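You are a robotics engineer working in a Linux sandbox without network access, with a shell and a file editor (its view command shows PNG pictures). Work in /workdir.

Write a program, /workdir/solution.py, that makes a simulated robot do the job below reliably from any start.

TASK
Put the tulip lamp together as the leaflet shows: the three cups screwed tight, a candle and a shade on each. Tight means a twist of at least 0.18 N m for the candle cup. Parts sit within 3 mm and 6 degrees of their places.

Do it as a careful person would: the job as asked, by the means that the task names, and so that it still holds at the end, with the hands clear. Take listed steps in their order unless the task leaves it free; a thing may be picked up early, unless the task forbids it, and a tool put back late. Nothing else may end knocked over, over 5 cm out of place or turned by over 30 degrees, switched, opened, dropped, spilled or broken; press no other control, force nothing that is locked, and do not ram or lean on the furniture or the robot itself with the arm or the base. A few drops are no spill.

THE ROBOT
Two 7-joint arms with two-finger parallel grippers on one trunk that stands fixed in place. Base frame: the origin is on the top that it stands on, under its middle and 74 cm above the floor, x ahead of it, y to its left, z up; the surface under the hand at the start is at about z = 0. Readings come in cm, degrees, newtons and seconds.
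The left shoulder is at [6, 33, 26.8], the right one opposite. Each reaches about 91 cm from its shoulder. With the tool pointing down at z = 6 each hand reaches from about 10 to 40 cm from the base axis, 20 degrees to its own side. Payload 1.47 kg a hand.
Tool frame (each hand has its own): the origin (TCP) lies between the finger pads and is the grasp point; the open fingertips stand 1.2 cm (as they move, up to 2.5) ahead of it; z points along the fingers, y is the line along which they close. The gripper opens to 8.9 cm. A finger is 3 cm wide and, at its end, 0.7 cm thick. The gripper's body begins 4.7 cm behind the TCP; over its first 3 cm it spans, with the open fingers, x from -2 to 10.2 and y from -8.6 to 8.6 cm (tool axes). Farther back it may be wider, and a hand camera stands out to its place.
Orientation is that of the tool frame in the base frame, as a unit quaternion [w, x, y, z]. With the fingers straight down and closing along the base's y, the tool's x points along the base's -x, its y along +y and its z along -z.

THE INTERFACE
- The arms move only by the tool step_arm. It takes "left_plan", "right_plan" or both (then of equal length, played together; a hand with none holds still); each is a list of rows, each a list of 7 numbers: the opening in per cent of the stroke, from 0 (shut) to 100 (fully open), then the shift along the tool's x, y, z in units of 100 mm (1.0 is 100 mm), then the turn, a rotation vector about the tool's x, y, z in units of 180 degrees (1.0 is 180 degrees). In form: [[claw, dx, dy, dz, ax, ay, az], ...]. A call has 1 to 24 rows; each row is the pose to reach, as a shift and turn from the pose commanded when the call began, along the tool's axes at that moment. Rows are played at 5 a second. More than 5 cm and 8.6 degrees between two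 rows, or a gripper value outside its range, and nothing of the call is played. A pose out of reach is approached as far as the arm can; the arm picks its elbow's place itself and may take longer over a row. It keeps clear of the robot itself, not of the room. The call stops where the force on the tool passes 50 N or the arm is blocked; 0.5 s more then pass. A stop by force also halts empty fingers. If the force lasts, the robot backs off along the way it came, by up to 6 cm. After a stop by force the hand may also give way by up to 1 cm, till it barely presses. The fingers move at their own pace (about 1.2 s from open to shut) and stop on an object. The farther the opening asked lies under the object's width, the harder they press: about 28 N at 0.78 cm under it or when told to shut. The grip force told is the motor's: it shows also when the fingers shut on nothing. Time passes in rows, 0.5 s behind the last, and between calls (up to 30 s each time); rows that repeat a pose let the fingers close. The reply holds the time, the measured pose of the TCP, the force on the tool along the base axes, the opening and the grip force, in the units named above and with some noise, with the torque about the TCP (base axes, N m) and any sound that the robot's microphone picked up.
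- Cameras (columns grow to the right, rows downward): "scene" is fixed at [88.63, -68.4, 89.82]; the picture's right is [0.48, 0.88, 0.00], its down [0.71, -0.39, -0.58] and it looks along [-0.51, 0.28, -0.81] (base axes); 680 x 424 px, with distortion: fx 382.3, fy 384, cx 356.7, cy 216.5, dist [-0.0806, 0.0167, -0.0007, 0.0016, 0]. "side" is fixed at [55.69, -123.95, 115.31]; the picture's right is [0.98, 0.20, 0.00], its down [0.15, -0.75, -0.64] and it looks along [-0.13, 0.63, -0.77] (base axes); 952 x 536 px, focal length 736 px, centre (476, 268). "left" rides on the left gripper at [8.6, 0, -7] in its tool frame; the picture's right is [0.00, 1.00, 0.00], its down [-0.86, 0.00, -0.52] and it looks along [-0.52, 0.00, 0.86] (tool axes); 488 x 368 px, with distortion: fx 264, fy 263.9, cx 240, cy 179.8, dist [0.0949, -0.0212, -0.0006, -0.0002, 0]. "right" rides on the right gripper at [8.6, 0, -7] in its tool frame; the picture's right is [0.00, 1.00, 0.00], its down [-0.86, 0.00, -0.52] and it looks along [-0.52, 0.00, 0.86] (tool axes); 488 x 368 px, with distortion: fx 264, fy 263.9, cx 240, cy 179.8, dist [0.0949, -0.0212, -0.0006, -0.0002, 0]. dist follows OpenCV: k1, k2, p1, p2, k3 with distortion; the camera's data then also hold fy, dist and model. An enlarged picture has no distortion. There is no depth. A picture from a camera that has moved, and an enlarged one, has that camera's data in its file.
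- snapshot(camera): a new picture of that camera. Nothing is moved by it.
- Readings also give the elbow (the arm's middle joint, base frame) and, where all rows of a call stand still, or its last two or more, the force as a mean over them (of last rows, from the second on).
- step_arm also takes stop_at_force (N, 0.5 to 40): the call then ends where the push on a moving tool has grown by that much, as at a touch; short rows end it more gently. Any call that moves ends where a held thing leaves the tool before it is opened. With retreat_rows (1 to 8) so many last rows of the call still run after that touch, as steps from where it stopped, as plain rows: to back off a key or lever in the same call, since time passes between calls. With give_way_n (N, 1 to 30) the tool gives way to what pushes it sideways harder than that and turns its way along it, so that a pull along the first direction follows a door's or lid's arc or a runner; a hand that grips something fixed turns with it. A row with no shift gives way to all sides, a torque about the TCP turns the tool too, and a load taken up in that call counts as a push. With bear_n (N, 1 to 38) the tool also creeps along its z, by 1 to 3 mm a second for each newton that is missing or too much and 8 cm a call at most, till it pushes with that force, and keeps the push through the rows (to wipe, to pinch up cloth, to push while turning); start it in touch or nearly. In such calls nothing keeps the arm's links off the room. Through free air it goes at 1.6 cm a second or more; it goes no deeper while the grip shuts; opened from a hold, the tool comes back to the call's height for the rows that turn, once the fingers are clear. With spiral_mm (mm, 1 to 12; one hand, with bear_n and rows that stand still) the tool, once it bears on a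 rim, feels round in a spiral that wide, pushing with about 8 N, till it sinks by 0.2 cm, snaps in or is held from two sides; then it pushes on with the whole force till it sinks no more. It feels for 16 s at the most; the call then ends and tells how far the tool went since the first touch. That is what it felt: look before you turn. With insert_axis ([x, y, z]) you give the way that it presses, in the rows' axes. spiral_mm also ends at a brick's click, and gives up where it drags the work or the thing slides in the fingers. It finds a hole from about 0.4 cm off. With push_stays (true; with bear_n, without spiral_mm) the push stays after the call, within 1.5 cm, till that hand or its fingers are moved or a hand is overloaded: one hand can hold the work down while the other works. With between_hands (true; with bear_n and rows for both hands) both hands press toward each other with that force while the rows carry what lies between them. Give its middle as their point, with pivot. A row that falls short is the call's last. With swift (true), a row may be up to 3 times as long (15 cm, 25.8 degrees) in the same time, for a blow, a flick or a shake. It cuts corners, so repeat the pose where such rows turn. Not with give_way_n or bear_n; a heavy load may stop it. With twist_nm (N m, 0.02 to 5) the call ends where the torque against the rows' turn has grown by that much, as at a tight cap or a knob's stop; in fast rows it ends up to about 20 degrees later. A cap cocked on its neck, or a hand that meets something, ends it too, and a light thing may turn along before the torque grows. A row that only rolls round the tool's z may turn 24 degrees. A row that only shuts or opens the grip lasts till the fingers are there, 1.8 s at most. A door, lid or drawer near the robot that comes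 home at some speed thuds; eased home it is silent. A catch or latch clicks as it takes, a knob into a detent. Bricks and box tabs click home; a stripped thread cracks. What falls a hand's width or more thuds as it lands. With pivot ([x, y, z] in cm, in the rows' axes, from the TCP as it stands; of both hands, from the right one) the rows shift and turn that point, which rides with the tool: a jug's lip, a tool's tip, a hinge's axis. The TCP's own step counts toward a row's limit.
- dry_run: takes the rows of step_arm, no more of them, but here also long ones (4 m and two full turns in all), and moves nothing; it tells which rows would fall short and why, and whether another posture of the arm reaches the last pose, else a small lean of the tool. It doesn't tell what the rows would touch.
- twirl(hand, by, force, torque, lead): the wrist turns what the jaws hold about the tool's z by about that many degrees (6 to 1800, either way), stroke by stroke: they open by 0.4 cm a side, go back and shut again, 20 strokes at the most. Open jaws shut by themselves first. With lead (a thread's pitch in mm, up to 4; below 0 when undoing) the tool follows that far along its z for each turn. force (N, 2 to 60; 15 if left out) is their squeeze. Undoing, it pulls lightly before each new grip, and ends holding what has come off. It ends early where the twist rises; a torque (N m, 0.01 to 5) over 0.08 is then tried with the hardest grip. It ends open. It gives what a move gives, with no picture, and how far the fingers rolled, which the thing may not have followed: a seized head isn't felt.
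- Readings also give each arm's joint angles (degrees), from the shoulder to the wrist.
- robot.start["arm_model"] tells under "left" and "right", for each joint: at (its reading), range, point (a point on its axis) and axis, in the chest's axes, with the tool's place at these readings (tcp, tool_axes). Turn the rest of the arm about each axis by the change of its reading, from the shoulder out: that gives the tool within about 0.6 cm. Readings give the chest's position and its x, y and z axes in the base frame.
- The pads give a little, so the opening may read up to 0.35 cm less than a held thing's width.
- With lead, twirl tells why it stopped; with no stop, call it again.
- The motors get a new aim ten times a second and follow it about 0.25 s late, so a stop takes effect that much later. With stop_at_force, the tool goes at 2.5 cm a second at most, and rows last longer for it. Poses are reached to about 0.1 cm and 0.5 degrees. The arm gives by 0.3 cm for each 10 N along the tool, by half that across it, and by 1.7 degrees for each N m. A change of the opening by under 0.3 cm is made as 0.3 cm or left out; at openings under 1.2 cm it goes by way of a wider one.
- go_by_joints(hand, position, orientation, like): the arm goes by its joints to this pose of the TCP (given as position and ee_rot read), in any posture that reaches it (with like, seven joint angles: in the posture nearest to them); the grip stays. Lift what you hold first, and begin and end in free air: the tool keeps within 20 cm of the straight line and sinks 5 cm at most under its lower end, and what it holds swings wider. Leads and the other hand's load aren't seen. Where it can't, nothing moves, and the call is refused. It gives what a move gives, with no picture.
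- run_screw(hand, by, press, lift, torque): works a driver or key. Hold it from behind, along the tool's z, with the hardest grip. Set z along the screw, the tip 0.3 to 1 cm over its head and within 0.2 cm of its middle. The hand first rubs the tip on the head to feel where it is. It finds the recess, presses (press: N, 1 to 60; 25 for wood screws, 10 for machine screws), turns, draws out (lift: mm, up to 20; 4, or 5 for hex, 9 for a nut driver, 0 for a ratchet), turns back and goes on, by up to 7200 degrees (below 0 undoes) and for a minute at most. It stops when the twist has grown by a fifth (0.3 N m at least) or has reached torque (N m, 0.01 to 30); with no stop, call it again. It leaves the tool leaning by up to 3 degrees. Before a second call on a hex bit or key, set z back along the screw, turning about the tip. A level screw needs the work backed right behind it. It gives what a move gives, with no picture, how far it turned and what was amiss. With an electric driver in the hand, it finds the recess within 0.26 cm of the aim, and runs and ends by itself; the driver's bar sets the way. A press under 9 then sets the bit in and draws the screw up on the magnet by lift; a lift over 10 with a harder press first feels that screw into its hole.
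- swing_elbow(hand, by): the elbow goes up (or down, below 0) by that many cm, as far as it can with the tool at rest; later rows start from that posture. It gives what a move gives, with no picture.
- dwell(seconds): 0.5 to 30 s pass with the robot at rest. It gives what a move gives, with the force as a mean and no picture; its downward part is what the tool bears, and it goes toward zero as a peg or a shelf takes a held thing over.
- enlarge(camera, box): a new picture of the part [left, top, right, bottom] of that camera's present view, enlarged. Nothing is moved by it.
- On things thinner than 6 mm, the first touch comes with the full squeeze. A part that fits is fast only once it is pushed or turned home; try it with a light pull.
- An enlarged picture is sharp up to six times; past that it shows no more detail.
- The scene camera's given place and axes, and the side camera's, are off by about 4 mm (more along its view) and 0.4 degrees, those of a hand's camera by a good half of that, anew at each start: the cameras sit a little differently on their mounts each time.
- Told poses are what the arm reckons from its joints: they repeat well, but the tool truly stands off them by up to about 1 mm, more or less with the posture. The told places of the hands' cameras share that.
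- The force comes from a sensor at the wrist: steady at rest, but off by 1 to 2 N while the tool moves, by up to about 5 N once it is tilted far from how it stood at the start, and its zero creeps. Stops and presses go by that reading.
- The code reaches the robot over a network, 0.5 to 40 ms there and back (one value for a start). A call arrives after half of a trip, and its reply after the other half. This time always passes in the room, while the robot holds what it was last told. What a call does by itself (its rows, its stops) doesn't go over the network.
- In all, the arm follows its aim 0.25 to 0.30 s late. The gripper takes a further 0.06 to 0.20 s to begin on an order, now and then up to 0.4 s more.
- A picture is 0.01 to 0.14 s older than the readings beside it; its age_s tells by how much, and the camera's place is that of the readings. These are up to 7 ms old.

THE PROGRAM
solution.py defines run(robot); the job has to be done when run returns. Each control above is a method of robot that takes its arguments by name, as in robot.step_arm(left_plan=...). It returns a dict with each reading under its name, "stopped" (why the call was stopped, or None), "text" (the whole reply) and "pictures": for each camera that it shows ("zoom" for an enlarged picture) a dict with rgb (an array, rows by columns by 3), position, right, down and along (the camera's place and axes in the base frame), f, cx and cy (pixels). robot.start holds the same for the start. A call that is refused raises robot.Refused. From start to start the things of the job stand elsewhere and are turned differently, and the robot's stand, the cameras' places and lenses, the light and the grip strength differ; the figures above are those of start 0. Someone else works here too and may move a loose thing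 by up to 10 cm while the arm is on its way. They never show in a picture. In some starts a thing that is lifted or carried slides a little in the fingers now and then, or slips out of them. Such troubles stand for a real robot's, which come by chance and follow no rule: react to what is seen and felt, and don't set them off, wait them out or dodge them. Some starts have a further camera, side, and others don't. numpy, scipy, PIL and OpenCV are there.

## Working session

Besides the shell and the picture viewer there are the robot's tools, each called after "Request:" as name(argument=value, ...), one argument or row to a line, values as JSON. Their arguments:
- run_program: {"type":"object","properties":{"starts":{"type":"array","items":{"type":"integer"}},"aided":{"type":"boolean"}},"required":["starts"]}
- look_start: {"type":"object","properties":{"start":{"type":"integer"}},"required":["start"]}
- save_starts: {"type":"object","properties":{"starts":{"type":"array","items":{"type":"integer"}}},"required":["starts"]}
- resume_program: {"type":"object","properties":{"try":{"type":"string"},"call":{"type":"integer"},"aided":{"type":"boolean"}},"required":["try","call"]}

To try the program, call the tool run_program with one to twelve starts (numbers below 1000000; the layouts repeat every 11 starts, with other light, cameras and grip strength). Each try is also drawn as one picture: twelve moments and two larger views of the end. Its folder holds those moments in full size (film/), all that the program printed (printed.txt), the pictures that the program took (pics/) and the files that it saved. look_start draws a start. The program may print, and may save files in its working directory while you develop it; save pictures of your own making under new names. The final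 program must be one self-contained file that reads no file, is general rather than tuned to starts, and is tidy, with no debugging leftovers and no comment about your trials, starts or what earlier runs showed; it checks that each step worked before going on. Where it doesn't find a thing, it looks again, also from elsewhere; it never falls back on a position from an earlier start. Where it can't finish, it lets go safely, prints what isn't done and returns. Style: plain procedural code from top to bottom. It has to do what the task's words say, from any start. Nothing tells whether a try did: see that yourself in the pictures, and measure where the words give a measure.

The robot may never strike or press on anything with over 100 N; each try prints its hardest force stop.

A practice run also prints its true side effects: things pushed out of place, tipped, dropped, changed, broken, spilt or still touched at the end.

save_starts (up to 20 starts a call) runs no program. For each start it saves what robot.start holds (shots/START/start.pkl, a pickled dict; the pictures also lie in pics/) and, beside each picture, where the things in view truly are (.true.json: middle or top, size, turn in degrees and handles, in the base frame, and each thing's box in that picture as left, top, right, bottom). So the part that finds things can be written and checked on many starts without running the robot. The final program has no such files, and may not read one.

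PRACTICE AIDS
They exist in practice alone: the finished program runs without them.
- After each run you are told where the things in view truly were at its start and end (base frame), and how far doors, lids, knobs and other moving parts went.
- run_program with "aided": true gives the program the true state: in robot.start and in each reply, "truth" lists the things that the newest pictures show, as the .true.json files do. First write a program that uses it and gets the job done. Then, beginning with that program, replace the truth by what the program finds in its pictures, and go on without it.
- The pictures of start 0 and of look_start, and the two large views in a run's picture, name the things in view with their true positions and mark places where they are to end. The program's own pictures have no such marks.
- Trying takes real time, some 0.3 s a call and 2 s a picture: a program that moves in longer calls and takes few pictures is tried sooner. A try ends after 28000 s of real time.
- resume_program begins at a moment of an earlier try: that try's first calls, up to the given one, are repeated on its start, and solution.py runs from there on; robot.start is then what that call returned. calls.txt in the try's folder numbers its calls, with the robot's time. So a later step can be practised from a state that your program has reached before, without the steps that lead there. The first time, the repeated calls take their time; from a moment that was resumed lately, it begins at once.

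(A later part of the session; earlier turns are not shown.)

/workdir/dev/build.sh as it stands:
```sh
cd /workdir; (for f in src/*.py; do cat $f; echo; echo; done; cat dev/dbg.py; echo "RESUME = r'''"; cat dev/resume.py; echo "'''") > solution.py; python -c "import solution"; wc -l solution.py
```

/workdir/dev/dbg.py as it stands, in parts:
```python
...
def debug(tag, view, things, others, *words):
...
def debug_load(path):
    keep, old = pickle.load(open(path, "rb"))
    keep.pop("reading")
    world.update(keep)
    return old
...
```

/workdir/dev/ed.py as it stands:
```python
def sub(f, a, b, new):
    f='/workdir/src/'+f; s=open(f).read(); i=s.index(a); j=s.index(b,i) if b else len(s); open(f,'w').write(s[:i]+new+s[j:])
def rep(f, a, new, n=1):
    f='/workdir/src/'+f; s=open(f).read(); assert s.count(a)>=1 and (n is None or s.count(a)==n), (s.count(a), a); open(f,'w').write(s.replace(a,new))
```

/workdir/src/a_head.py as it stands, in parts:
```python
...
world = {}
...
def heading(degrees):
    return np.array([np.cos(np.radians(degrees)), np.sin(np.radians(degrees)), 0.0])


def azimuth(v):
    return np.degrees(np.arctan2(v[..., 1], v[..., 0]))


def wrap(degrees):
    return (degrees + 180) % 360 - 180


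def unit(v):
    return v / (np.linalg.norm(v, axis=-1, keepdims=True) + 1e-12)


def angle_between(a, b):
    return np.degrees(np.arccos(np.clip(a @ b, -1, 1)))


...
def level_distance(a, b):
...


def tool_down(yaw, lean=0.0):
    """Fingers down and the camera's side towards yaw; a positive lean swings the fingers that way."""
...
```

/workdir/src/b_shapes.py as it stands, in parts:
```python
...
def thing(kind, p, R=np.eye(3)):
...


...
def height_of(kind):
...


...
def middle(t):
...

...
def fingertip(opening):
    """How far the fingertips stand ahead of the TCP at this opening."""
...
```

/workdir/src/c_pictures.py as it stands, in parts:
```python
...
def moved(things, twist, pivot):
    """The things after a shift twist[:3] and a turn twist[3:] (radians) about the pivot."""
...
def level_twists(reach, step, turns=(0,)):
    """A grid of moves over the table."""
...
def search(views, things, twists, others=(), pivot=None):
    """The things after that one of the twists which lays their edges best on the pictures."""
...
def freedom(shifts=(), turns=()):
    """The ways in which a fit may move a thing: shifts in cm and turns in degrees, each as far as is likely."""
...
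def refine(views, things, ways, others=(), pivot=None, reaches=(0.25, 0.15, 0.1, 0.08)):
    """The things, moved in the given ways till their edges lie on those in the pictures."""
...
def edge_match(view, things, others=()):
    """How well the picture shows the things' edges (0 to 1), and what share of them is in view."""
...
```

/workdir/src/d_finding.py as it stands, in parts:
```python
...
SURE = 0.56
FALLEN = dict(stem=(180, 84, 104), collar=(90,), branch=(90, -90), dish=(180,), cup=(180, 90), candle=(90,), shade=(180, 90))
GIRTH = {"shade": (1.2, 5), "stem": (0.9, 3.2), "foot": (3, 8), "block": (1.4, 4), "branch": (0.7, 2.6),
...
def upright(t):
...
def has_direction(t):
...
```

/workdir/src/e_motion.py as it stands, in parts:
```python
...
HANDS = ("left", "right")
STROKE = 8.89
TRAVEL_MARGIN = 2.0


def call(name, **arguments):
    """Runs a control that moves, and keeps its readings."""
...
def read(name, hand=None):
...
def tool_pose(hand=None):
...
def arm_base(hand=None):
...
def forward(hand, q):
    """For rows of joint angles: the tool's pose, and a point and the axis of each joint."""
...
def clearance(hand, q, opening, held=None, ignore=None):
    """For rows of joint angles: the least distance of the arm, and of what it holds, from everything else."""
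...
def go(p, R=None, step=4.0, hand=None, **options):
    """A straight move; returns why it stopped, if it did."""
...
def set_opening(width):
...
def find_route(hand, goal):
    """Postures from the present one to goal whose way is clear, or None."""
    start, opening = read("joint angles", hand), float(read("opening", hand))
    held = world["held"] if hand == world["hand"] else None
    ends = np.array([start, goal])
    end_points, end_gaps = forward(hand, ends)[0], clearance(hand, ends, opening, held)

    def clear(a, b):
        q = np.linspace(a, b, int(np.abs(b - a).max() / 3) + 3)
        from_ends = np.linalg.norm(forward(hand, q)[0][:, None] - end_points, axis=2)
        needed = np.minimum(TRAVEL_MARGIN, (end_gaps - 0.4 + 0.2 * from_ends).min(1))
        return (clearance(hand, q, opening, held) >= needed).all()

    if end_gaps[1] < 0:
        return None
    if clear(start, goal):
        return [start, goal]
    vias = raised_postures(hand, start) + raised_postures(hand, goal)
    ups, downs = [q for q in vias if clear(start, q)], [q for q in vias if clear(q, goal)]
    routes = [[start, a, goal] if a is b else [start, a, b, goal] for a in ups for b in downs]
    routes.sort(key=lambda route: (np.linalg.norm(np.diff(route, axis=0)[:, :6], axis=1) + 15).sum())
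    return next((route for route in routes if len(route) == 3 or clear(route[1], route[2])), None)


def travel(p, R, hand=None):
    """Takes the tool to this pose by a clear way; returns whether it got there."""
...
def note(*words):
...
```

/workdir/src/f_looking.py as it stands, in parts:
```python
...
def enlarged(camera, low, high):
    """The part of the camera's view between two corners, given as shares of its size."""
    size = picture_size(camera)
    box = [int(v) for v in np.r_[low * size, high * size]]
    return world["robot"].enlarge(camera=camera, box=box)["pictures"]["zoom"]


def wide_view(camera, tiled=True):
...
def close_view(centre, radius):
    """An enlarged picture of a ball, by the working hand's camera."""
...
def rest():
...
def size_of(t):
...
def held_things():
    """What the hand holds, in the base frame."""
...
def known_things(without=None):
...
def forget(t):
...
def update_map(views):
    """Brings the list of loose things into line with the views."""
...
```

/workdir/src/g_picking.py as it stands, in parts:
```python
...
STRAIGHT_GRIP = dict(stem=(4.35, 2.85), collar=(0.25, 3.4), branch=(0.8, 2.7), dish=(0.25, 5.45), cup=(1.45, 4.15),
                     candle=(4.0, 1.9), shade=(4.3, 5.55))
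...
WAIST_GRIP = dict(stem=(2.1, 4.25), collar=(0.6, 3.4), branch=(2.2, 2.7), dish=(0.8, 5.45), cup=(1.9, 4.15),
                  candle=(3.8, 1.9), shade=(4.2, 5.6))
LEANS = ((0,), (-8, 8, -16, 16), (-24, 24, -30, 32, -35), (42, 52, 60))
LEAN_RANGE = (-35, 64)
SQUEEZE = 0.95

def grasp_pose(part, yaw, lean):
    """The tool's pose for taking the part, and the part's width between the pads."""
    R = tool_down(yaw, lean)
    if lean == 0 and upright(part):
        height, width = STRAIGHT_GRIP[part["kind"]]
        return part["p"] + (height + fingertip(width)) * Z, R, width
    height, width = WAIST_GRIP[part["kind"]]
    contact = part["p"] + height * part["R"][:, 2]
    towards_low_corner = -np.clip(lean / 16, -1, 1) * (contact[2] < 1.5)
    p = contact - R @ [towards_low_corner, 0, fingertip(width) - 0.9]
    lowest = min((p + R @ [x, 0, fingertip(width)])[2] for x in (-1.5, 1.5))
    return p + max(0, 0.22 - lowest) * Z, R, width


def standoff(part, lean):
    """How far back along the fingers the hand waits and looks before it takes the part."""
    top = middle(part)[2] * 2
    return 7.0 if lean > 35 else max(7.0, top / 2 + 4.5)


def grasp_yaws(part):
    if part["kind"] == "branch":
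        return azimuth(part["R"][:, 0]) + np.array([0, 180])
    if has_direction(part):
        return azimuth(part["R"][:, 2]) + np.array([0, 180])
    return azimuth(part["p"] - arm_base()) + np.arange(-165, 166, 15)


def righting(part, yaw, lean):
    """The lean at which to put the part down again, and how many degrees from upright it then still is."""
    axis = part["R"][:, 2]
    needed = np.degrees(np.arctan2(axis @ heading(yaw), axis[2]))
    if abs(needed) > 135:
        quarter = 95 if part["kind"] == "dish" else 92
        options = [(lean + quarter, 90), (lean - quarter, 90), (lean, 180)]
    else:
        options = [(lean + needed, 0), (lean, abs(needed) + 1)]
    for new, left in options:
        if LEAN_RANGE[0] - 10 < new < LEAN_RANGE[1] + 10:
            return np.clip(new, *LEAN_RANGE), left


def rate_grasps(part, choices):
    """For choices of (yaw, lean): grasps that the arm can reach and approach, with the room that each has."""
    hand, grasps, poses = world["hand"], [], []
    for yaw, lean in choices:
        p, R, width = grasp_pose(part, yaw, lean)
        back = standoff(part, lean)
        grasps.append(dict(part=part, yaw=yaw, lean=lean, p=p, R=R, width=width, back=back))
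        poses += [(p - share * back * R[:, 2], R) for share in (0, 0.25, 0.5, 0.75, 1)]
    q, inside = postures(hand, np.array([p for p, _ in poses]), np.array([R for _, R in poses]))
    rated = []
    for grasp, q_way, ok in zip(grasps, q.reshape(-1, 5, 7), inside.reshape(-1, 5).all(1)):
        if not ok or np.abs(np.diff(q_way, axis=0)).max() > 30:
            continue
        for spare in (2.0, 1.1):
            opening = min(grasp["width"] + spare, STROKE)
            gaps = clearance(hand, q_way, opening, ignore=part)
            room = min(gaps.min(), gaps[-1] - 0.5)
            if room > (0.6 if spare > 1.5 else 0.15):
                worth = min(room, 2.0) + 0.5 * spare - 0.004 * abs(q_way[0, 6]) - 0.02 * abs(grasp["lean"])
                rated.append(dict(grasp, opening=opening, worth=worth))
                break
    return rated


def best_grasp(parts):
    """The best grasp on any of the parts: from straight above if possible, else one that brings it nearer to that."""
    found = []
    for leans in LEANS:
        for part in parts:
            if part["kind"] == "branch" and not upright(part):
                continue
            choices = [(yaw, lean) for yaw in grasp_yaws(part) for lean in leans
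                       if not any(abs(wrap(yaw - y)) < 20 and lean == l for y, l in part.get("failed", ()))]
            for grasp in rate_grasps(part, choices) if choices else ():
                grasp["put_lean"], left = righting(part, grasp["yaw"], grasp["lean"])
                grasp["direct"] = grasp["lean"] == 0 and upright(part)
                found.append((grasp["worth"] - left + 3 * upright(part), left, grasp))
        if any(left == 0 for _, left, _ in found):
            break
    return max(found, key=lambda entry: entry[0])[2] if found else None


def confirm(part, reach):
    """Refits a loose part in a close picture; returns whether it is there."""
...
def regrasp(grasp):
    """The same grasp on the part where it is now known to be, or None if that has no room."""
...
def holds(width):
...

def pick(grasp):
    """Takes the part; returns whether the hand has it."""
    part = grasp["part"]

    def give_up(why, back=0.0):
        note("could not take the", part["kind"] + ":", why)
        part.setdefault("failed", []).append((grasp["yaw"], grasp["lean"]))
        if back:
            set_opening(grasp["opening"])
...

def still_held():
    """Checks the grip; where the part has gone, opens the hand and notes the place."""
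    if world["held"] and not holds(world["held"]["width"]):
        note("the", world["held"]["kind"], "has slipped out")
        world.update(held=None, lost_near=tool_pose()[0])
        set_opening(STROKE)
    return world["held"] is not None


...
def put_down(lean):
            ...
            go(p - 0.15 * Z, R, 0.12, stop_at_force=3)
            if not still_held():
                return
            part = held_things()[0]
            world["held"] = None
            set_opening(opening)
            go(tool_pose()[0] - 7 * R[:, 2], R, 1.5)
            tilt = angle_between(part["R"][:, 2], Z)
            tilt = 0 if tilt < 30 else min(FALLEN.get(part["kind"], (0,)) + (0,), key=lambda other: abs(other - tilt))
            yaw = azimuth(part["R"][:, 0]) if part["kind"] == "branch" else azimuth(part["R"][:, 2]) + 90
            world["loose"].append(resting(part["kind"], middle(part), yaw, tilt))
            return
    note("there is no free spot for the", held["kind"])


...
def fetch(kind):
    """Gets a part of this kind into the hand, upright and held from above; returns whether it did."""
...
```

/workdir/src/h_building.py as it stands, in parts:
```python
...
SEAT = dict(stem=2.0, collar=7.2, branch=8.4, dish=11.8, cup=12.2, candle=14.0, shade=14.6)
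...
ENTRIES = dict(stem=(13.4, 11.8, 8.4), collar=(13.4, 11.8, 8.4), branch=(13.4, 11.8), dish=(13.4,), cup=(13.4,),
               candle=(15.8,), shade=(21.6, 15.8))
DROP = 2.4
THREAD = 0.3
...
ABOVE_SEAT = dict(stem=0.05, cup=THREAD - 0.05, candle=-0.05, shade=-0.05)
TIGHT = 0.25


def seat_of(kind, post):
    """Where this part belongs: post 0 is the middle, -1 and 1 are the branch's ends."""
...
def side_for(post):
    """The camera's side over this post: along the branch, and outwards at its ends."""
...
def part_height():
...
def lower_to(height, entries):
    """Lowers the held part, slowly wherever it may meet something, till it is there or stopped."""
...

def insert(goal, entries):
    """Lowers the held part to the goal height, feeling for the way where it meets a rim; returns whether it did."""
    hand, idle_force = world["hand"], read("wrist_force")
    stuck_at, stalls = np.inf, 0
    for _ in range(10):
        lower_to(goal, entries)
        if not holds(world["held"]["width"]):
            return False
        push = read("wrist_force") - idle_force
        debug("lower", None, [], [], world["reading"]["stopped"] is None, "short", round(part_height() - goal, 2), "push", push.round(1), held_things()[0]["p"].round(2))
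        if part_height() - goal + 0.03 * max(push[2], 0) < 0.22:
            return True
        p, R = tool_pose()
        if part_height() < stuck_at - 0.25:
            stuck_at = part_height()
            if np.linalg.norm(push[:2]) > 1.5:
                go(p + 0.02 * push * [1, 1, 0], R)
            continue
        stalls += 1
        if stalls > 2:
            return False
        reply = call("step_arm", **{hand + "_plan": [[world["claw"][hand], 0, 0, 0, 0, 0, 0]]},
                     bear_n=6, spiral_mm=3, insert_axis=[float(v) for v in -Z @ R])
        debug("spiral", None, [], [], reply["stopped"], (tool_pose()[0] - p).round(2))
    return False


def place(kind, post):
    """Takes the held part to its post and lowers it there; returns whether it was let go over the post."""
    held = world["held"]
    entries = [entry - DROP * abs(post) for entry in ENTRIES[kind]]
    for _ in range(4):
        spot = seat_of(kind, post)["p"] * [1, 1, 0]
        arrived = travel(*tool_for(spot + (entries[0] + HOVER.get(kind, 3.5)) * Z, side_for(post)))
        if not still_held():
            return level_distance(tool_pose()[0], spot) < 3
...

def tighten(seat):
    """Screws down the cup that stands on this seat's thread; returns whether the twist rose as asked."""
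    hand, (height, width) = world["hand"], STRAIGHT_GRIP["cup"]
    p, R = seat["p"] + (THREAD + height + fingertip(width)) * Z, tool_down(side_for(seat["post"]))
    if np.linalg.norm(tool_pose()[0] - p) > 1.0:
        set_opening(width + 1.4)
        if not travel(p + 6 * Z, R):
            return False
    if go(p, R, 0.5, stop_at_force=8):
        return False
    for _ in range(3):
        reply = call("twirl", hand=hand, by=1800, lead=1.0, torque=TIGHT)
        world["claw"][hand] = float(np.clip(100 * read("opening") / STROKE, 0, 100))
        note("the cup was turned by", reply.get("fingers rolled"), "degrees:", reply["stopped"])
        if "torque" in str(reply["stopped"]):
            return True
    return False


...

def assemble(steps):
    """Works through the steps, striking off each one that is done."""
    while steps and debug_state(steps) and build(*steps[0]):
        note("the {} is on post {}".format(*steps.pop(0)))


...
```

```bash
cd /workdir/dev; cat > t3.py <<'EOF'
from ed import *
# camera tied to the TCP
rep('f_looking.py','''    return world["robot"].enlarge(camera=camera, box=box)["pictures"]["zoom"]
''','''    shot = world["robot"].enlarge(camera=camera, box=box)["pictures"]["zoom"]
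    if camera in HANDS:
        p, R = tool_pose(camera)
        shot = dict(shot, position=p + R @ world["lens"][camera]["p"])
    return shot
''')
rep('f_looking.py','''    """The part of the camera's view between two corners, given as shares of its size."""''',
 '''    """The part of the camera's view between two corners, given as shares of its size.

    A hand's camera is placed by the tool's pose, so that what it measures is in the arm's own reckoning."""''')
rep('d_finding.py','FALLEN = dict(stem=(180, 84, 104), collar=(90,), branch=(90, -90), dish=(180,), cup=(180, 90), candle=(90,), shade=(180, 90))',
'''# The tilts, other than upright, at which a part can come to rest.
FALLEN = dict(stem=(180, 104, 84, 64), collar=(90,), branch=(90, -90), dish=(180,), cup=(180, 120, 90, 57), candle=(90,),
              shade=(180, 90, 76))''')
# routes stay over the loose things
rep('e_motion.py','''    end_points, end_gaps = forward(hand, ends)[0], clearance(hand, ends, opening, held)
''','''    end_points, end_gaps = forward(hand, ends)[0], clearance(hand, ends, opening, held)
    hang = held["p"][2] if held else 2.5
''')
rep('e_motion.py','''        from_ends = np.linalg.norm(forward(hand, q)[0][:, None] - end_points, axis=2)
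        needed = np.minimum(TRAVEL_MARGIN, (end_gaps - 0.4 + 0.2 * from_ends).min(1))
        return (clearance(hand, q, opening, held) >= needed).all()
''','''        points = forward(hand, q)[0]
        from_ends = np.linalg.norm(points[:, None] - end_points, axis=2)
        lowest = np.minimum(TRAVEL_HEIGHT + hang, (end_points[:, 2] - 1 + 0.4 * from_ends).min(1))
        needed = np.minimum(TRAVEL_MARGIN, (end_gaps - 0.4 + 0.2 * from_ends).min(1))
        return (points[:, 2] >= lowest).all() and (clearance(hand, q, opening, held) >= needed).all()
''')
rep('e_motion.py','TRAVEL_MARGIN = 2.0\n','TRAVEL_MARGIN = 2.0\nTRAVEL_HEIGHT = 10.0\n')

# picking
sub('g_picking.py','def grasp_pose(','def standoff(','''def grasp_pose(part, yaw, lean):
    """The tool's pose for taking the part, and the part's width between the pads."""
    R = tool_down(yaw, lean)
    if lean == 0 and upright(part):
        height, width = STRAIGHT_GRIP[part["kind"]]
        return part["p"] + (height + fingertip(width)) * Z, R, width
    height, width = HUB_RIM_GRIP if part["kind"] == "branch" and not upright(part) else WAIST_GRIP[part["kind"]]
    contact = part["p"] + height * part["R"][:, 2]
    towards_low_corner = -np.clip(lean / 16, -1, 1) * (contact[2] < 1.5)
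    p = contact - R @ [towards_low_corner, 0, fingertip(width) - 0.9]
    lowest = min((p + R @ [x, 0, fingertip(width)])[2] for x in (-1.5, 1.5))
    return p + max(0, 0.22 - lowest) * Z, R, width


''')
rep('g_picking.py','LEANS = ((0,)','''# A branch on its side is pinched at the top rim of its hub, so that the fingers stay clear of its arms.
HUB_RIM_GRIP = (3.9, 2.95)
LEANS = ((0,)''')
sub('g_picking.py','def grasp_yaws(','def rate_grasps(','''def grasp_yaws(part):
    if part["kind"] == "branch" and upright(part):
        return azimuth(part["R"][:, 0]) + np.array([0, 180])
    if part["kind"] == "branch":
        return azimuth(part["R"][:, 2]) + np.array([180])
    if has_direction(part):
        return azimuth(part["R"][:, 2]) + np.array([0, 180])
    return azimuth(part["p"] - arm_base()) + np.arange(-165, 166, 15)


def righting(part, yaw, lean):
    """The lean at which to put the part down again, and how many degrees from upright it then still is."""
    axis = part["R"][:, 2]
    tilt = np.degrees(np.arctan2(axis @ heading(yaw), axis[2]))
    senses = (1, -1) if abs(tilt) > 170 else (np.sign(tilt),)
    if part["kind"] == "dish" and abs(tilt) > 170:
        options = [(lean + sense * 100, 0) for sense in senses]
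    else:
        rests = sorted(other for other in (0, *FALLEN[part["kind"]]) if other == 0 or 0 < other < abs(tilt) - 20)
        options = [(lean + sense * (abs(tilt) - other), other) for other in rests for sense in senses]
    for new, left in options:
        if LEAN_RANGE[0] - 10 < new < LEAN_RANGE[1] + 10:
            return np.clip(new, *LEAN_RANGE), left
    return lean, abs(tilt) + 1


''')
rep('g_picking.py','''            if part["kind"] == "branch" and not upright(part):
                continue
''','''            if part["kind"] == "branch" and not upright(part) and leans is not LEANS[-1]:
                continue
''')
sub('g_picking.py','def pick(grasp):','def still_held(','''def reach_in(grasp):
    """Lowers the open hand round the part; returns whether it got there.

    The arm keeps its distance from its own column, so there the fingers take the part a little further out."""
    outwards = unit((grasp["p"] - arm_base()) * [1, 1, 0])
    go(grasp["p"] - (grasp["back"] - 1) * grasp["R"][:, 2], grasp["R"])
    for shift in (0.0, 0.35, 0.6, 0.85):
        p = grasp["p"] + shift * outwards
        if go(p, grasp["R"], 0.5, stop_at_force=6):
            return False
        if np.linalg.norm(tool_pose()[0] - p) < 0.2:
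            return True
    return False


def close_on(part, width):
    """Shuts the fingers on the part; returns whether they hold it."""
    set_opening(width - SQUEEZE)
    if not holds(width):
        return False
    p, R = tool_pose()
    forget(part)
    world["held"] = dict(thing(part["kind"], (part["p"] - p) @ R, R.T @ part["R"]), width=width)
    world["held"]["p"][1] -= middle(world["held"])[1]
    return True


def pick(grasp):
    """Takes the part; returns whether the hand has it."""
    part = grasp["part"]

    def give_up(why, back=0.0):
        note("could not take the", part["kind"] + ":", why)
        part.setdefault("failed", []).append((grasp["yaw"], grasp["lean"]))
        if back:
            set_opening(grasp["opening"])
            go(grasp["p"] - back * grasp["R"][:, 2], grasp["R"], 2.0)
        return False

    set_opening(grasp["opening"])
    if not travel(grasp["p"] - grasp["back"] * grasp["R"][:, 2], grasp["R"]):
        return give_up("no way there")
    rest()
    update_map([wide_view(world["hand"], tiled=False)])
    if not any(t is part for t in world["loose"]):
        return False
    if not confirm(part, 0.8):
        forget(part)
        return False
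    fresh = regrasp(grasp)
    if fresh is None:
        return give_up("no room for the hand")
    if abs(fresh["opening"] - grasp["opening"]) > 0.1:
        set_opening(fresh["opening"])
    grasp = fresh
    if not reach_in(grasp):
        return give_up("the fingers did not get down to it", grasp["back"])
    seen_at = middle(part)
    if not confirm(part, 0.5):
        forget(part)
        return give_up("it is not between the fingers", grasp["back"])
    if level_distance(middle(part), seen_at) > 0.12:
        go(tool_pose()[0] + (middle(part) - seen_at) * [1, 1, 0], grasp["R"], 0.3, stop_at_force=6)
    if not close_on(part, grasp["width"]):
        return give_up(f"the opening reads {read('opening')}", grasp["back"])
    p, R = tool_pose()
    go(p - grasp["back"] * R[:, 2], R, 1.5)
    return still_held()


''')
rep('g_picking.py','''min(FALLEN.get(part["kind"], (0,)) + (0,), key=lambda other: abs(other - tilt))''','''min(FALLEN[part["kind"]] + (0,), key=lambda other: abs(other - tilt) + 30 * (other == 180))''')

# building
rep('h_building.py','TIGHT = 0.25\n','''TIGHT = 0.25
# The sideways shifts with which a part that has met a rim feels for its hole.
FEELERS = [reach * heading(a) for reach, step in ((0.12, 60), (0.25, 36)) for a in range(0, 360, step)]
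''')
sub('h_building.py','def insert(','def place(','''def bear_down():
    """Pushes lightly on the held part and gives way sideways, so that a chamfer can guide it."""
    rows = [[world["claw"][world["hand"]], 0, 0, 0, 0, 0, 0]] * 8
    call("step_arm", **{world["hand"] + "_plan": rows}, bear_n=6, give_way_n=2)


def insert(goal, entries):
    """Lowers the held part to the goal height, feeling round where it meets a rim; returns whether it got there."""
    width, R = world["held"]["width"], tool_pose()[1]
    stuck_at, tries = np.inf, []
    while True:
        lower_to(goal, entries)
        debug("lower", None, [], [], world["reading"]["stopped"] is None, "short", round(part_height() - goal, 2), read("wrist_force").round(1), held_things()[0]["p"].round(2))
        if holds(width) and part_height() > goal + 0.15:
            bear_down()
            debug("bear", None, [], [], world["reading"]["stopped"], "short", round(part_height() - goal, 2), read("wrist_force").round(1), held_things()[0]["p"].round(2))
        if not holds(width) or part_height() < goal + 0.2:
            return holds(width)
        if part_height() < stuck_at - 0.4:
            stuck_at, tries = part_height(), [tool_pose()[0] + shift + 0.45 * Z for shift in FEELERS]
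        elif tries:
            go(tries.pop(0), R, 0.3)
        else:
            return False


''')
sub('h_building.py','def tighten(','def assemble(','''def tighten(post):
    """Screws down the cup that stands on this post's thread; returns whether the twist rose as asked."""
    hand, (height, width) = world["hand"], STRAIGHT_GRIP["cup"]
    p, R = seat_of("cup", post)["p"] + (THREAD + height + fingertip(width)) * Z, tool_down(side_for(post))
    if np.linalg.norm(tool_pose()[0] - p) > 1.0:
        set_opening(width + 1.4)
        if not travel(p + 6 * Z, R):
            return False
    if go(p, R, 0.5, stop_at_force=8):
        return False
    for _ in range(3):
        reply = call("twirl", hand=hand, by=1800, lead=1.0, torque=TIGHT)
        world["claw"][hand] = float(np.clip(100 * read("opening") / STROKE, 0, 100))
        note("the cup was turned by", reply.get("fingers rolled"), "degrees:", reply["stopped"])
        if "torque" in str(reply["stopped"]):
            return True
    return False


def track_lamp(seat):
    """Refits the whole lamp, which may have been nudged, or turned a little about this seat."""
    view, others = wide_view(world["hand"], tiled=False), world["loose"] + [seat]
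    turning = 12 * (len(world["lamp"]) > 3)
    lamp = search([view], world["lamp"], level_twists(1.2, 0.15, range(-turning, turning + 1)), others, seat["p"])
    lamp = refine([view], lamp, freedom([0.3 * X, 0.3 * Y], [0.1 * turning * Z]), others, seat["p"])
    debug("track", view, lamp, others, edge_match(view, lamp, others)[0], (lamp[0]["p"] - world["lamp"][0]["p"]).round(2), round(azimuth(lamp[0]["R"][:, 0]), 1))
    if edge_match(view, lamp, others)[0] > 0.5:
        world["lamp"] = lamp


def inspect(kind, post):
    """Lifts the open hand and looks at a post; returns the part as it stands there, or None if it isn't there."""
    p, R = tool_pose()
    top = max(SEAT[kind] + height_of(kind), ENTRIES["dish"][0]) - DROP * abs(post)
    go(p * [1, 1, 0] + max(top + 5, p[2] + 2) * Z, R, 1.5)
    rest()
    track_lamp(seat_of(kind, post))
    seat, others = seat_of(kind, post), known_things()
    view = close_view(middle(seat), size_of(seat) + 1.2)
    ways = freedom([0.05 * X, 0.05 * Y, 0.3 * Z], [0.7 * X, 0.7 * Y] + [2 * Z] * (kind == "branch"))
    part = refine([view], [seat], ways, others, seat["p"])[0]
    match = edge_match(view, [part], others)[0]
    debug("seat", view, [part], others, match, (part["p"] - seat["p"]).round(2), round(angle_between(part["R"][:, 2], Z), 1))
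    if match > 0.68:
        return part
    view = close_view(middle(seat) + 2 * Z, size_of(seat) + 4.5)
    rises = [dict(seat, p=seat["p"] + rise * Z) for rise in np.arange(0, ENTRIES[kind][0] - SEAT[kind] + 0.3, 0.3)]
    fits = [refine([view], search([view], [t], level_twists(0.3, 0.1), others), ways * 4, others)[0] for t in rises]
    best = max(fits, key=lambda t: edge_match(view, [t], others)[0])
    other_match = edge_match(view, [best], others)[0]
    debug("seat2", view, [best], others, other_match, (best["p"] - seat["p"]).round(2), round(angle_between(best["R"][:, 2], Z), 1))
    if other_match > max(0.55, match + 0.08):
        return best
    return part if match > 0.5 else None


def take_off(part, post):
    """Grips a part that is stuck on its post and lifts it clear; lets go again if it holds fast."""
    height, width = STRAIGHT_GRIP[part["kind"]]
    p, R = part["p"] + (height + fingertip(width)) * Z, tool_down(side_for(post))
    lift = (ENTRIES[part["kind"]][0] - DROP * abs(post) + 2 - part["p"][2]) * Z
    set_opening(width + 1.6)
    go(p * [1, 1, 0] + tool_pose()[0][2] * Z, R, 1.0)
    if go(p, R, 0.5, stop_at_force=6) or not close_on(part, width) or go(p + lift, R, 0.6, stop_at_force=7):
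        world["held"] = None
        set_opening(width + 1.6)
        go(p + lift + 4 * Z, R, 1.5)


def secure(kind, post):
    """Sees whether a part that was let go is in its place, and tightens it if it is a cup."""
    def rise():
        return part["p"][2] - seat_of(kind, post)["p"][2] if part else np.inf

    tight = kind == "cup" and np.linalg.norm(tool_pose()[0] - seat_of(kind, post)["p"]) < 4.8 and tighten(post)
    part = inspect(kind, post)
    for _ in range(2):
        if kind == "cup" and rise() < 0.6 and (not tight or rise() > 0.2):
            tight = tighten(post)
            part = inspect(kind, post)
    seat = seat_of(kind, post)
    if part is None:
        note("the", kind, "is not on the lamp")
        world["lost_near"] = seat["p"]
        return False
    if abs(rise()) > 0.3 or angle_between(part["R"][:, 2], Z) > 5 or (kind == "cup" and not tight):
        note("the", kind, "is not seated: it stands", round(rise(), 2), "cm high")
        if not tight:
            take_off(part, post)
        return False
    world.update(lamp=world["lamp"] + [seat], lost_near=None)
    if kind == "branch":
        swing = np.radians(wrap(2 * (azimuth(part["R"][:, 0]) - azimuth(seat["R"][:, 0]))) / 2)
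        world["lamp"] = moved(world["lamp"], np.r_[0, 0, 0, swing * Z], seat["p"])
    return True


def build(kind, post):
    """Gets one part onto the lamp; returns whether it is seated there."""
    for _ in range(6):
        in_hand = still_held() and world["held"]["kind"] == kind
        if not in_hand and not fetch(kind):
            return False
        if place(kind, post) and secure(kind, post):
            return True
    return False


''')
EOF
python t3.py && cat > resume.py <<'EOF'
EOF
sh build.sh; nproc; free -g | head -2
```

```text
1817 solution.py
2
               total        used        free      shared  buff/cache   available
Mem:               3           0           3           0           0           3
```

```bash
cd /workdir/dev; cat > t3.py <<'EOF'
from ed import *
sub('g_picking.py','''    go(grasp["p"] - (grasp["back"] - 1) * grasp["R"][:, 2], grasp["R"])
    for shift''','''        if go(p, grasp["R"], 0.5''','''    for shift in (0.0, 0.35, 0.6, 0.85):
        p = grasp["p"] + shift * outwards
        go(p - (grasp["back"] - 1) * grasp["R"][:, 2], grasp["R"], 2.0)
''')
sub('h_building.py','def inspect(','def assemble(','''def fit_on_post(kind, post):
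    """The part as a close picture shows it on its post, or None if it doesn't show there."""
    seat, others = seat_of(kind, post), known_things()
    view = close_view(middle(seat), size_of(seat) + 1.2)
    ways = freedom([0.05 * X, 0.05 * Y, 0.3 * Z], [0.7 * X, 0.7 * Y] + [2 * Z] * (kind == "branch"))
    part = refine([view], [seat], ways, others, seat["p"])[0]
    match = edge_match(view, [part], others)[0]
    debug("seat", view, [part], others, match, (part["p"] - seat["p"]).round(2), round(angle_between(part["R"][:, 2], Z), 1))
    if match > 0.68:
        return part
    view = close_view(middle(seat) + 2 * Z, size_of(seat) + 4.5)
    rises = [dict(seat, p=seat["p"] + rise * Z) for rise in np.arange(0, ENTRIES[kind][0] - SEAT[kind] + 0.3, 0.3)]
    fits = [refine([view], search([view], [t], level_twists(0.3, 0.1), others), ways * 4, others)[0] for t in rises]
    best = max(fits, key=lambda t: edge_match(view, [t], others)[0])
    other_match = edge_match(view, [best], others)[0]
    debug("seat2", view, [best], others, other_match, (best["p"] - seat["p"]).round(2), round(angle_between(best["R"][:, 2], Z), 1))
    if other_match > max(0.55, match + 0.08):
        return best
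    return part if match > 0.5 else None


def inspect(kind, post):
    """Lifts the open hand and looks at a post, from further sides if need be; returns the part on it, or None."""
    p, R = tool_pose()
    top = max(SEAT[kind] + height_of(kind), ENTRIES["dish"][0]) - DROP * abs(post)
    p[2] = max(top + 5, p[2] + 2)
    go(p, R, 1.5)
    for swing in (0, 70, -70):
        if swing == 0 or travel(p + 3 * Z, tool_down(side_for(post) + swing)):
            rest()
            track_lamp(seat_of(kind, post))
            part = fit_on_post(kind, post)
            if part:
                return part
    return None


def take_off(part, post):
    """Grips a part that is stuck on its post and lifts it clear; returns whether it came off."""
    height, width = STRAIGHT_GRIP[part["kind"]]
    p, R = part["p"] + (height + fingertip(width)) * Z, tool_down(side_for(post))
    lift = (ENTRIES[part["kind"]][0] - DROP * abs(post) + 2 - part["p"][2]) * Z
    set_opening(width + 1.6)
    go(p * [1, 1, 0] + tool_pose()[0][2] * Z, R, 1.0)
    if not go(p, R, 0.5, stop_at_force=6) and close_on(part, width) and not go(p + lift, R, 0.6, stop_at_force=7):
        return True
    world["held"] = None
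    set_opening(width + 1.6)
    go(p + lift + 4 * Z, R, 1.5)
    return False


def secure(kind, post, slack):
    """Checks a part that was let go, and tightens it if it is a cup; returns "seated", "stuck" or "off"."""
    def rise():
        return part["p"][2] - seat_of(kind, post)["p"][2] if part else np.inf

    tight = kind == "cup" and np.linalg.norm(tool_pose()[0] - seat_of(kind, post)["p"]) < 4.8 and tighten(post)
    part = inspect(kind, post)
    for _ in range(2):
        if kind == "cup" and rise() < 0.6 and (not tight or rise() > 0.2):
            tight = tighten(post)
            part = inspect(kind, post)
    seat = seat_of(kind, post)
    if part is None:
        note("the", kind, "is not on the lamp")
        world["lost_near"] = seat["p"]
        return "off"
    if rise() > (0.6 if tight else slack) or angle_between(part["R"][:, 2], Z) > 5 or (kind == "cup" and not tight):
        note("the", kind, "is not seated: it stands", round(rise(), 2), "cm high")
        return "off" if take_off(part, post) else "stuck"
    world.update(lamp=world["lamp"] + [seat], lost_near=None)
    if kind == "branch":
        swing = np.radians(wrap(2 * (azimuth(part["R"][:, 0]) - azimuth(seat["R"][:, 0]))) / 2)
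        world["lamp"] = moved(world["lamp"], np.r_[0, 0, 0, swing * Z], seat["p"])
    return "seated"


def build(kind, post):
    """Gets one part onto the lamp; returns whether it is seated there."""
    for attempt in range(6):
        in_hand = still_held() and world["held"]["kind"] == kind
        if not in_hand and not fetch(kind):
            return False
        state = secure(kind, post, 0.3 + 0.1 * attempt) if place(kind, post) else "off"
        if state != "off":
            return state == "seated"
    return False


''')
EOF
python t3.py && cat > resume.py <<'EOF'
steps = debug_load("/workdir/runs/015_start11/state01.pkl")
world["stop_at"] = 9
assemble(steps)
EOF
sh build.sh
```

```text
1832 solution.py
```

Request:
resume_program(
  try="015_start11",
  call=126,
)

```text
start 11: the program ran to its end; ended at 375 s after 206 calls; force stops 0; side effects: none; picture: runs/019_start11/film.png
truly, at the start (base frame, cm): red stem middle [79.9, -43.1, 2.6], turned -57.0 degrees; brass collar middle [13.9, -28.2, 0.6], turned 6.0 degrees; brass branch middle [44.7, -21.7, 1.7], turned -52.0 degrees; drip dish middle [28.2, -48.0, 0.6], turned 164.0 degrees; white candle middle [29.4, -16.7, 3.5], turned 156.0 degrees; tulip shade middle [70.6, -41.3, 4.3], turned -55.0 degrees; drip dish middle [24.3, -12.4, 0.6], turned 72.0 degrees; white candle middle [51.0, -18.7, 3.5], turned 18.0 degrees; tulip shade middle [54.0, -34.0, 4.3], turned -51.0 degrees; drip dish middle [6.5, -13.6, 0.6], turned 19.0 degrees; white candle middle [59.2, -27.4, 3.5], turned 82.0 degrees; tulip shade middle [63.2, -54.0, 4.3], turned 163.0 degrees; candle cup middle [23.8, -34.3, 1.8], turned 100.0 degrees; candle cup middle [27.9, -1.9, 1.8], turned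 90.0 degrees; candle cup middle [13.4, 4.0, 1.8], turned -90.0 degrees; lamp leaflet middle [62.4, -9.3, 13.3], turned -50.0 degrees
truly, at the end (base frame, cm): red stem middle [35.6, -28.0, 4.6], turned -122.0 degrees; brass collar middle [35.6, -28.1, 7.8], turned -68.0 degrees; brass branch middle [35.6, -28.1, 10.1], turned 136.0 degrees; drip dish middle [35.6, -28.1, 12.4], turned 152.0 degrees; white candle middle [29.4, -16.7, 3.5], turned 156.0 degrees; tulip shade middle [66.4, -45.9, 4.3], turned -56.0 degrees; drip dish middle [41.8, -34.0, 10.0], turned -54.0 degrees; white candle middle [51.0, -18.7, 3.5], turned 18.0 degrees; tulip shade middle [54.0, -34.0, 4.3], turned -51.0 degrees; drip dish middle [29.4, -22.2, 10.0], turned 98.0 degrees; white candle middle [59.2, -27.4, 3.5], turned 82.0 degrees; tulip shade middle [63.2, -54.0, 4.3], turned 163.0 degrees; candle cup middle [23.8, -34.3, 1.8], turned 100.0 degrees; candle cup middle [27.9, -1.9, 1.8], turned 90.0 degrees; candle cup middle [13.4, 4.0, 1.8], turned -90.0 degrees; lamp foot middle [35.6, -28.1, 6.7], turned -45.0 degrees
```

```bash
cd /workdir; cat runs/019_start11/printed.txt runs/019_start11/log.txt| cut -c1-170
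```

```text
  128.2  taking the collar at [ 13.8 -28.2   0.6] lean -35
  133.9    [11] confirm collar 0.94 1.0 [-0.02 -0.04  0.  ]
  142.1    [12] confirm collar 0.85 1.0 [0.01 0.03 0.  ]
  151.8    [13] held collar 0.87 0.87 [ 1.43 -0.    2.69] (array([1.43, 0.11, 2.69]), array([-0. ,  0.1,  0. ])) (array([1.41, 0.11, 2.72]), array([-0.1,  0. ,  0. ]))
  160.6  taking the collar at [30.5  9.4  0.6] lean 0
  164.8    [14] confirm collar 0.93 1.0 [ 0.01 -0.03  0.  ]
  168.9    [15] confirm collar 0.94 1.0 [-0.01 -0.02  0.  ]
  175.9    [16] held collar 0.92 0.92 [ 0.01 -0.    2.69] (array([0.05, 0.1 , 2.67]), array([ 0.,  0., -0.])) (array([0.09, 0.1 , 2.64]), array([ 0. ,  0.3, -0. ]))
  175.9    [17] lamp foot 0.92 [ 0.06 -0.22  0.  ] 136.2
  185.0    [18] lower  False short 0.76 [ 0.2  0.  -0.1] [ 35.62 -28.18   7.99]
  187.2    [19] bear  None short -0.01 [1.  0.7 3.1] [ 35.59 -28.2    7.22]
  191.2    [20] track foot 0.87 [0.04 0.02 0.  ] 136.2
  191.2    [21] seat collar 0.94 [-0.01 -0.02  0.05] 0.1
  191.2  the collar is on post 0
  191.2  taking the branch at [ 44.6 -21.6   1.7] lean -16
  196.6    [22] confirm branch 0.83 0.92 [-0.  0.  0.]
  201.0    [23] confirm branch 0.79 0.9 [0.   0.02 0.  ]
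  210.1    [24] held branch 0.79 0.79 [0.62 0.   3.65] (array([0.66, 0.1 , 3.65]), array([-0. ,  0.2,  0. ])) (array([0.65, 0.1 , 3.65]), array([-0.1,  0.2,  0. ]))
  218.9  taking the branch at [28.  14.1  1.7] lean 0
  222.2    [25] confirm branch 0.81 0.97 [0. 0. 0.]
  226.3    [26] confirm branch 0.84 0.95 [-0.04 -0.06  0.  ]
  234.6    [27] held branch 0.8 0.81 [-0.11 -0.01  3.33] (array([-0.05,  0.11,  3.32]), array([-0. ,  0.2, -0.5])) (array([-0.03,  0.11,  3.3 ]), array([-0. ,  0.3, -0.5]
  234.6    [28] lamp foot 0.87 [-0.03 -0.02  0.  ] 136.2
  243.6    [29] lower  True short 0.08 [ 0.4 -0.3 -2.1] [ 35.57 -28.26   8.51]
  247.4    [30] track foot 0.85 [0.06 0.02 0.  ] 136.2
  247.4    [31] seat branch 0.77 [ 0.02 -0.   -0.04] 0.3
  247.4  the branch is on post 0
  247.4  taking the dish at [ 28.3 -46.7   0.6] lean 0
  253.5    [32] confirm dish 0.86 1.0 [-0.66 -0.78  0.  ]
  257.8    [33] confirm dish 0.87 1.0 [-0.04  0.04  0.  ]
  264.5    [34] held dish 0.78 0.76 [-0.11 -0.    2.4 ] (array([-0.1 ,  0.1 ,  2.39]), array([ 0.1, -0.3, -0. ])) (array([-0.19,  0.09,  2.48]), array([-0.4, -1. ,  0. ])
  264.5    [35] prelamp  [ 0.   -0.01  0.  ] 136.2
  264.5    [36] lamp foot 0.78 [-0.03 -0.02  0.  ] 136.2
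  270.0    [37] lower  True short 0.04 [0.4 0.1 0.7] [ 35.57 -28.25  11.87]
  273.4    [38] track foot 0.79 [0.05 0.01 0.  ] 136.1
  273.4    [39] seat dish 0.77 [-0.03 -0.01  0.04] 0.3
  273.4  the dish is on post 0
  273.4  taking the dish at [ 24.4 -12.3   0.6] lean 0
  278.8    [40] confirm dish 0.87 1.0 [-0.01 -0.02  0.  ]
  283.1    [41] confirm dish 0.87 1.0 [-0.03  0.    0.  ]
  286.6  the dish has slipped out
  293.2  taking the dish at [ 23.8 -11.9   0.6] lean 0
  298.7    [42] confirm dish 0.87 1.0 [ 0.02 -0.03  0.  ]
  303.0    [43] confirm dish 0.85 1.0 [0.01 0.   0.  ]
  312.0    [44] held dish 0.74 0.43 [-0.   -0.    2.41] (array([0.07, 0.11, 2.42]), array([ 0. , -0.3,  0. ])) (array([0.86, 0.01, 4.69]), array([  0.7, -11.3,  -0.1]))
  312.0    [45] prelamp  [-0.01 -0.01  0.  ] 136.0
  312.0    [46] lamp foot 0.88 [-0.02 -0.01  0.  ] 136.0
  318.1    [47] lower  True short -0.0 [0.3 0.2 0.7] [ 41.82 -34.13   9.43]
  321.5    [48] track foot 0.79 [-0.03 -0.01  0.  ] 136.5
  321.5    [49] seat dish 0.79 [-0.01 -0.02  0.  ] 0.3
  321.5  the dish is on post -1
  321.5  taking the dish at [  6.6 -13.7   0.6] lean -16
  328.7    [50] confirm dish 0.82 1.0 [ 0.   -0.02  0.  ]
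  332.7    [51] confirm dish 0.77 1.0 [ 0.   -0.08  0.  ]
  340.2    [52] held dish 0.81 0.81 [ 1.26 -0.    2.49] (array([1.29, 0.13, 2.49]), array([-0. , -0.3, -0. ])) (array([1.28, 0.11, 2.5 ]), array([-0.4, -0.5,  0. ]))
  349.1  taking the dish at [17.9 -7.6  0.6] lean 0
  352.2    [53] confirm dish 0.86 1.0 [ 0.01 -0.02  0.  ]
  356.5    [54] confirm dish 0.82 1.0 [-0.02 -0.    0.  ]
  366.2    [55] held dish 0.77 0.77 [-0.01  0.    2.46] (array([-0.01,  0.08,  2.45]), array([ 0.1, -0.7,  0. ])) (array([0.05, 0.07, 2.4 ]), array([-0.1, -0.6,  0. ]))
  366.2    [56] prelamp  [-0.11  0.16  0.  ] 135.2
  366.2    [57] lamp foot 0.89 [-0.11  0.16  0.  ] 135.2
  371.5    [58] lower  True short 0.04 [0.4 0.2 0.3] [ 29.48 -22.1    9.47]
  374.9    [59] track foot 0.78 [0.13 0.12 0.  ] 136.3
  374.9    [60] seat dish 0.81 [-0.03  0.03  0.02] 0.3
  374.9  the dish is on post 1
```

```bash
cd /workdir; : > dev/resume.py; sh dev/build.sh; cp solution.py keep/v3.py
```

```text
1829 solution.py
```

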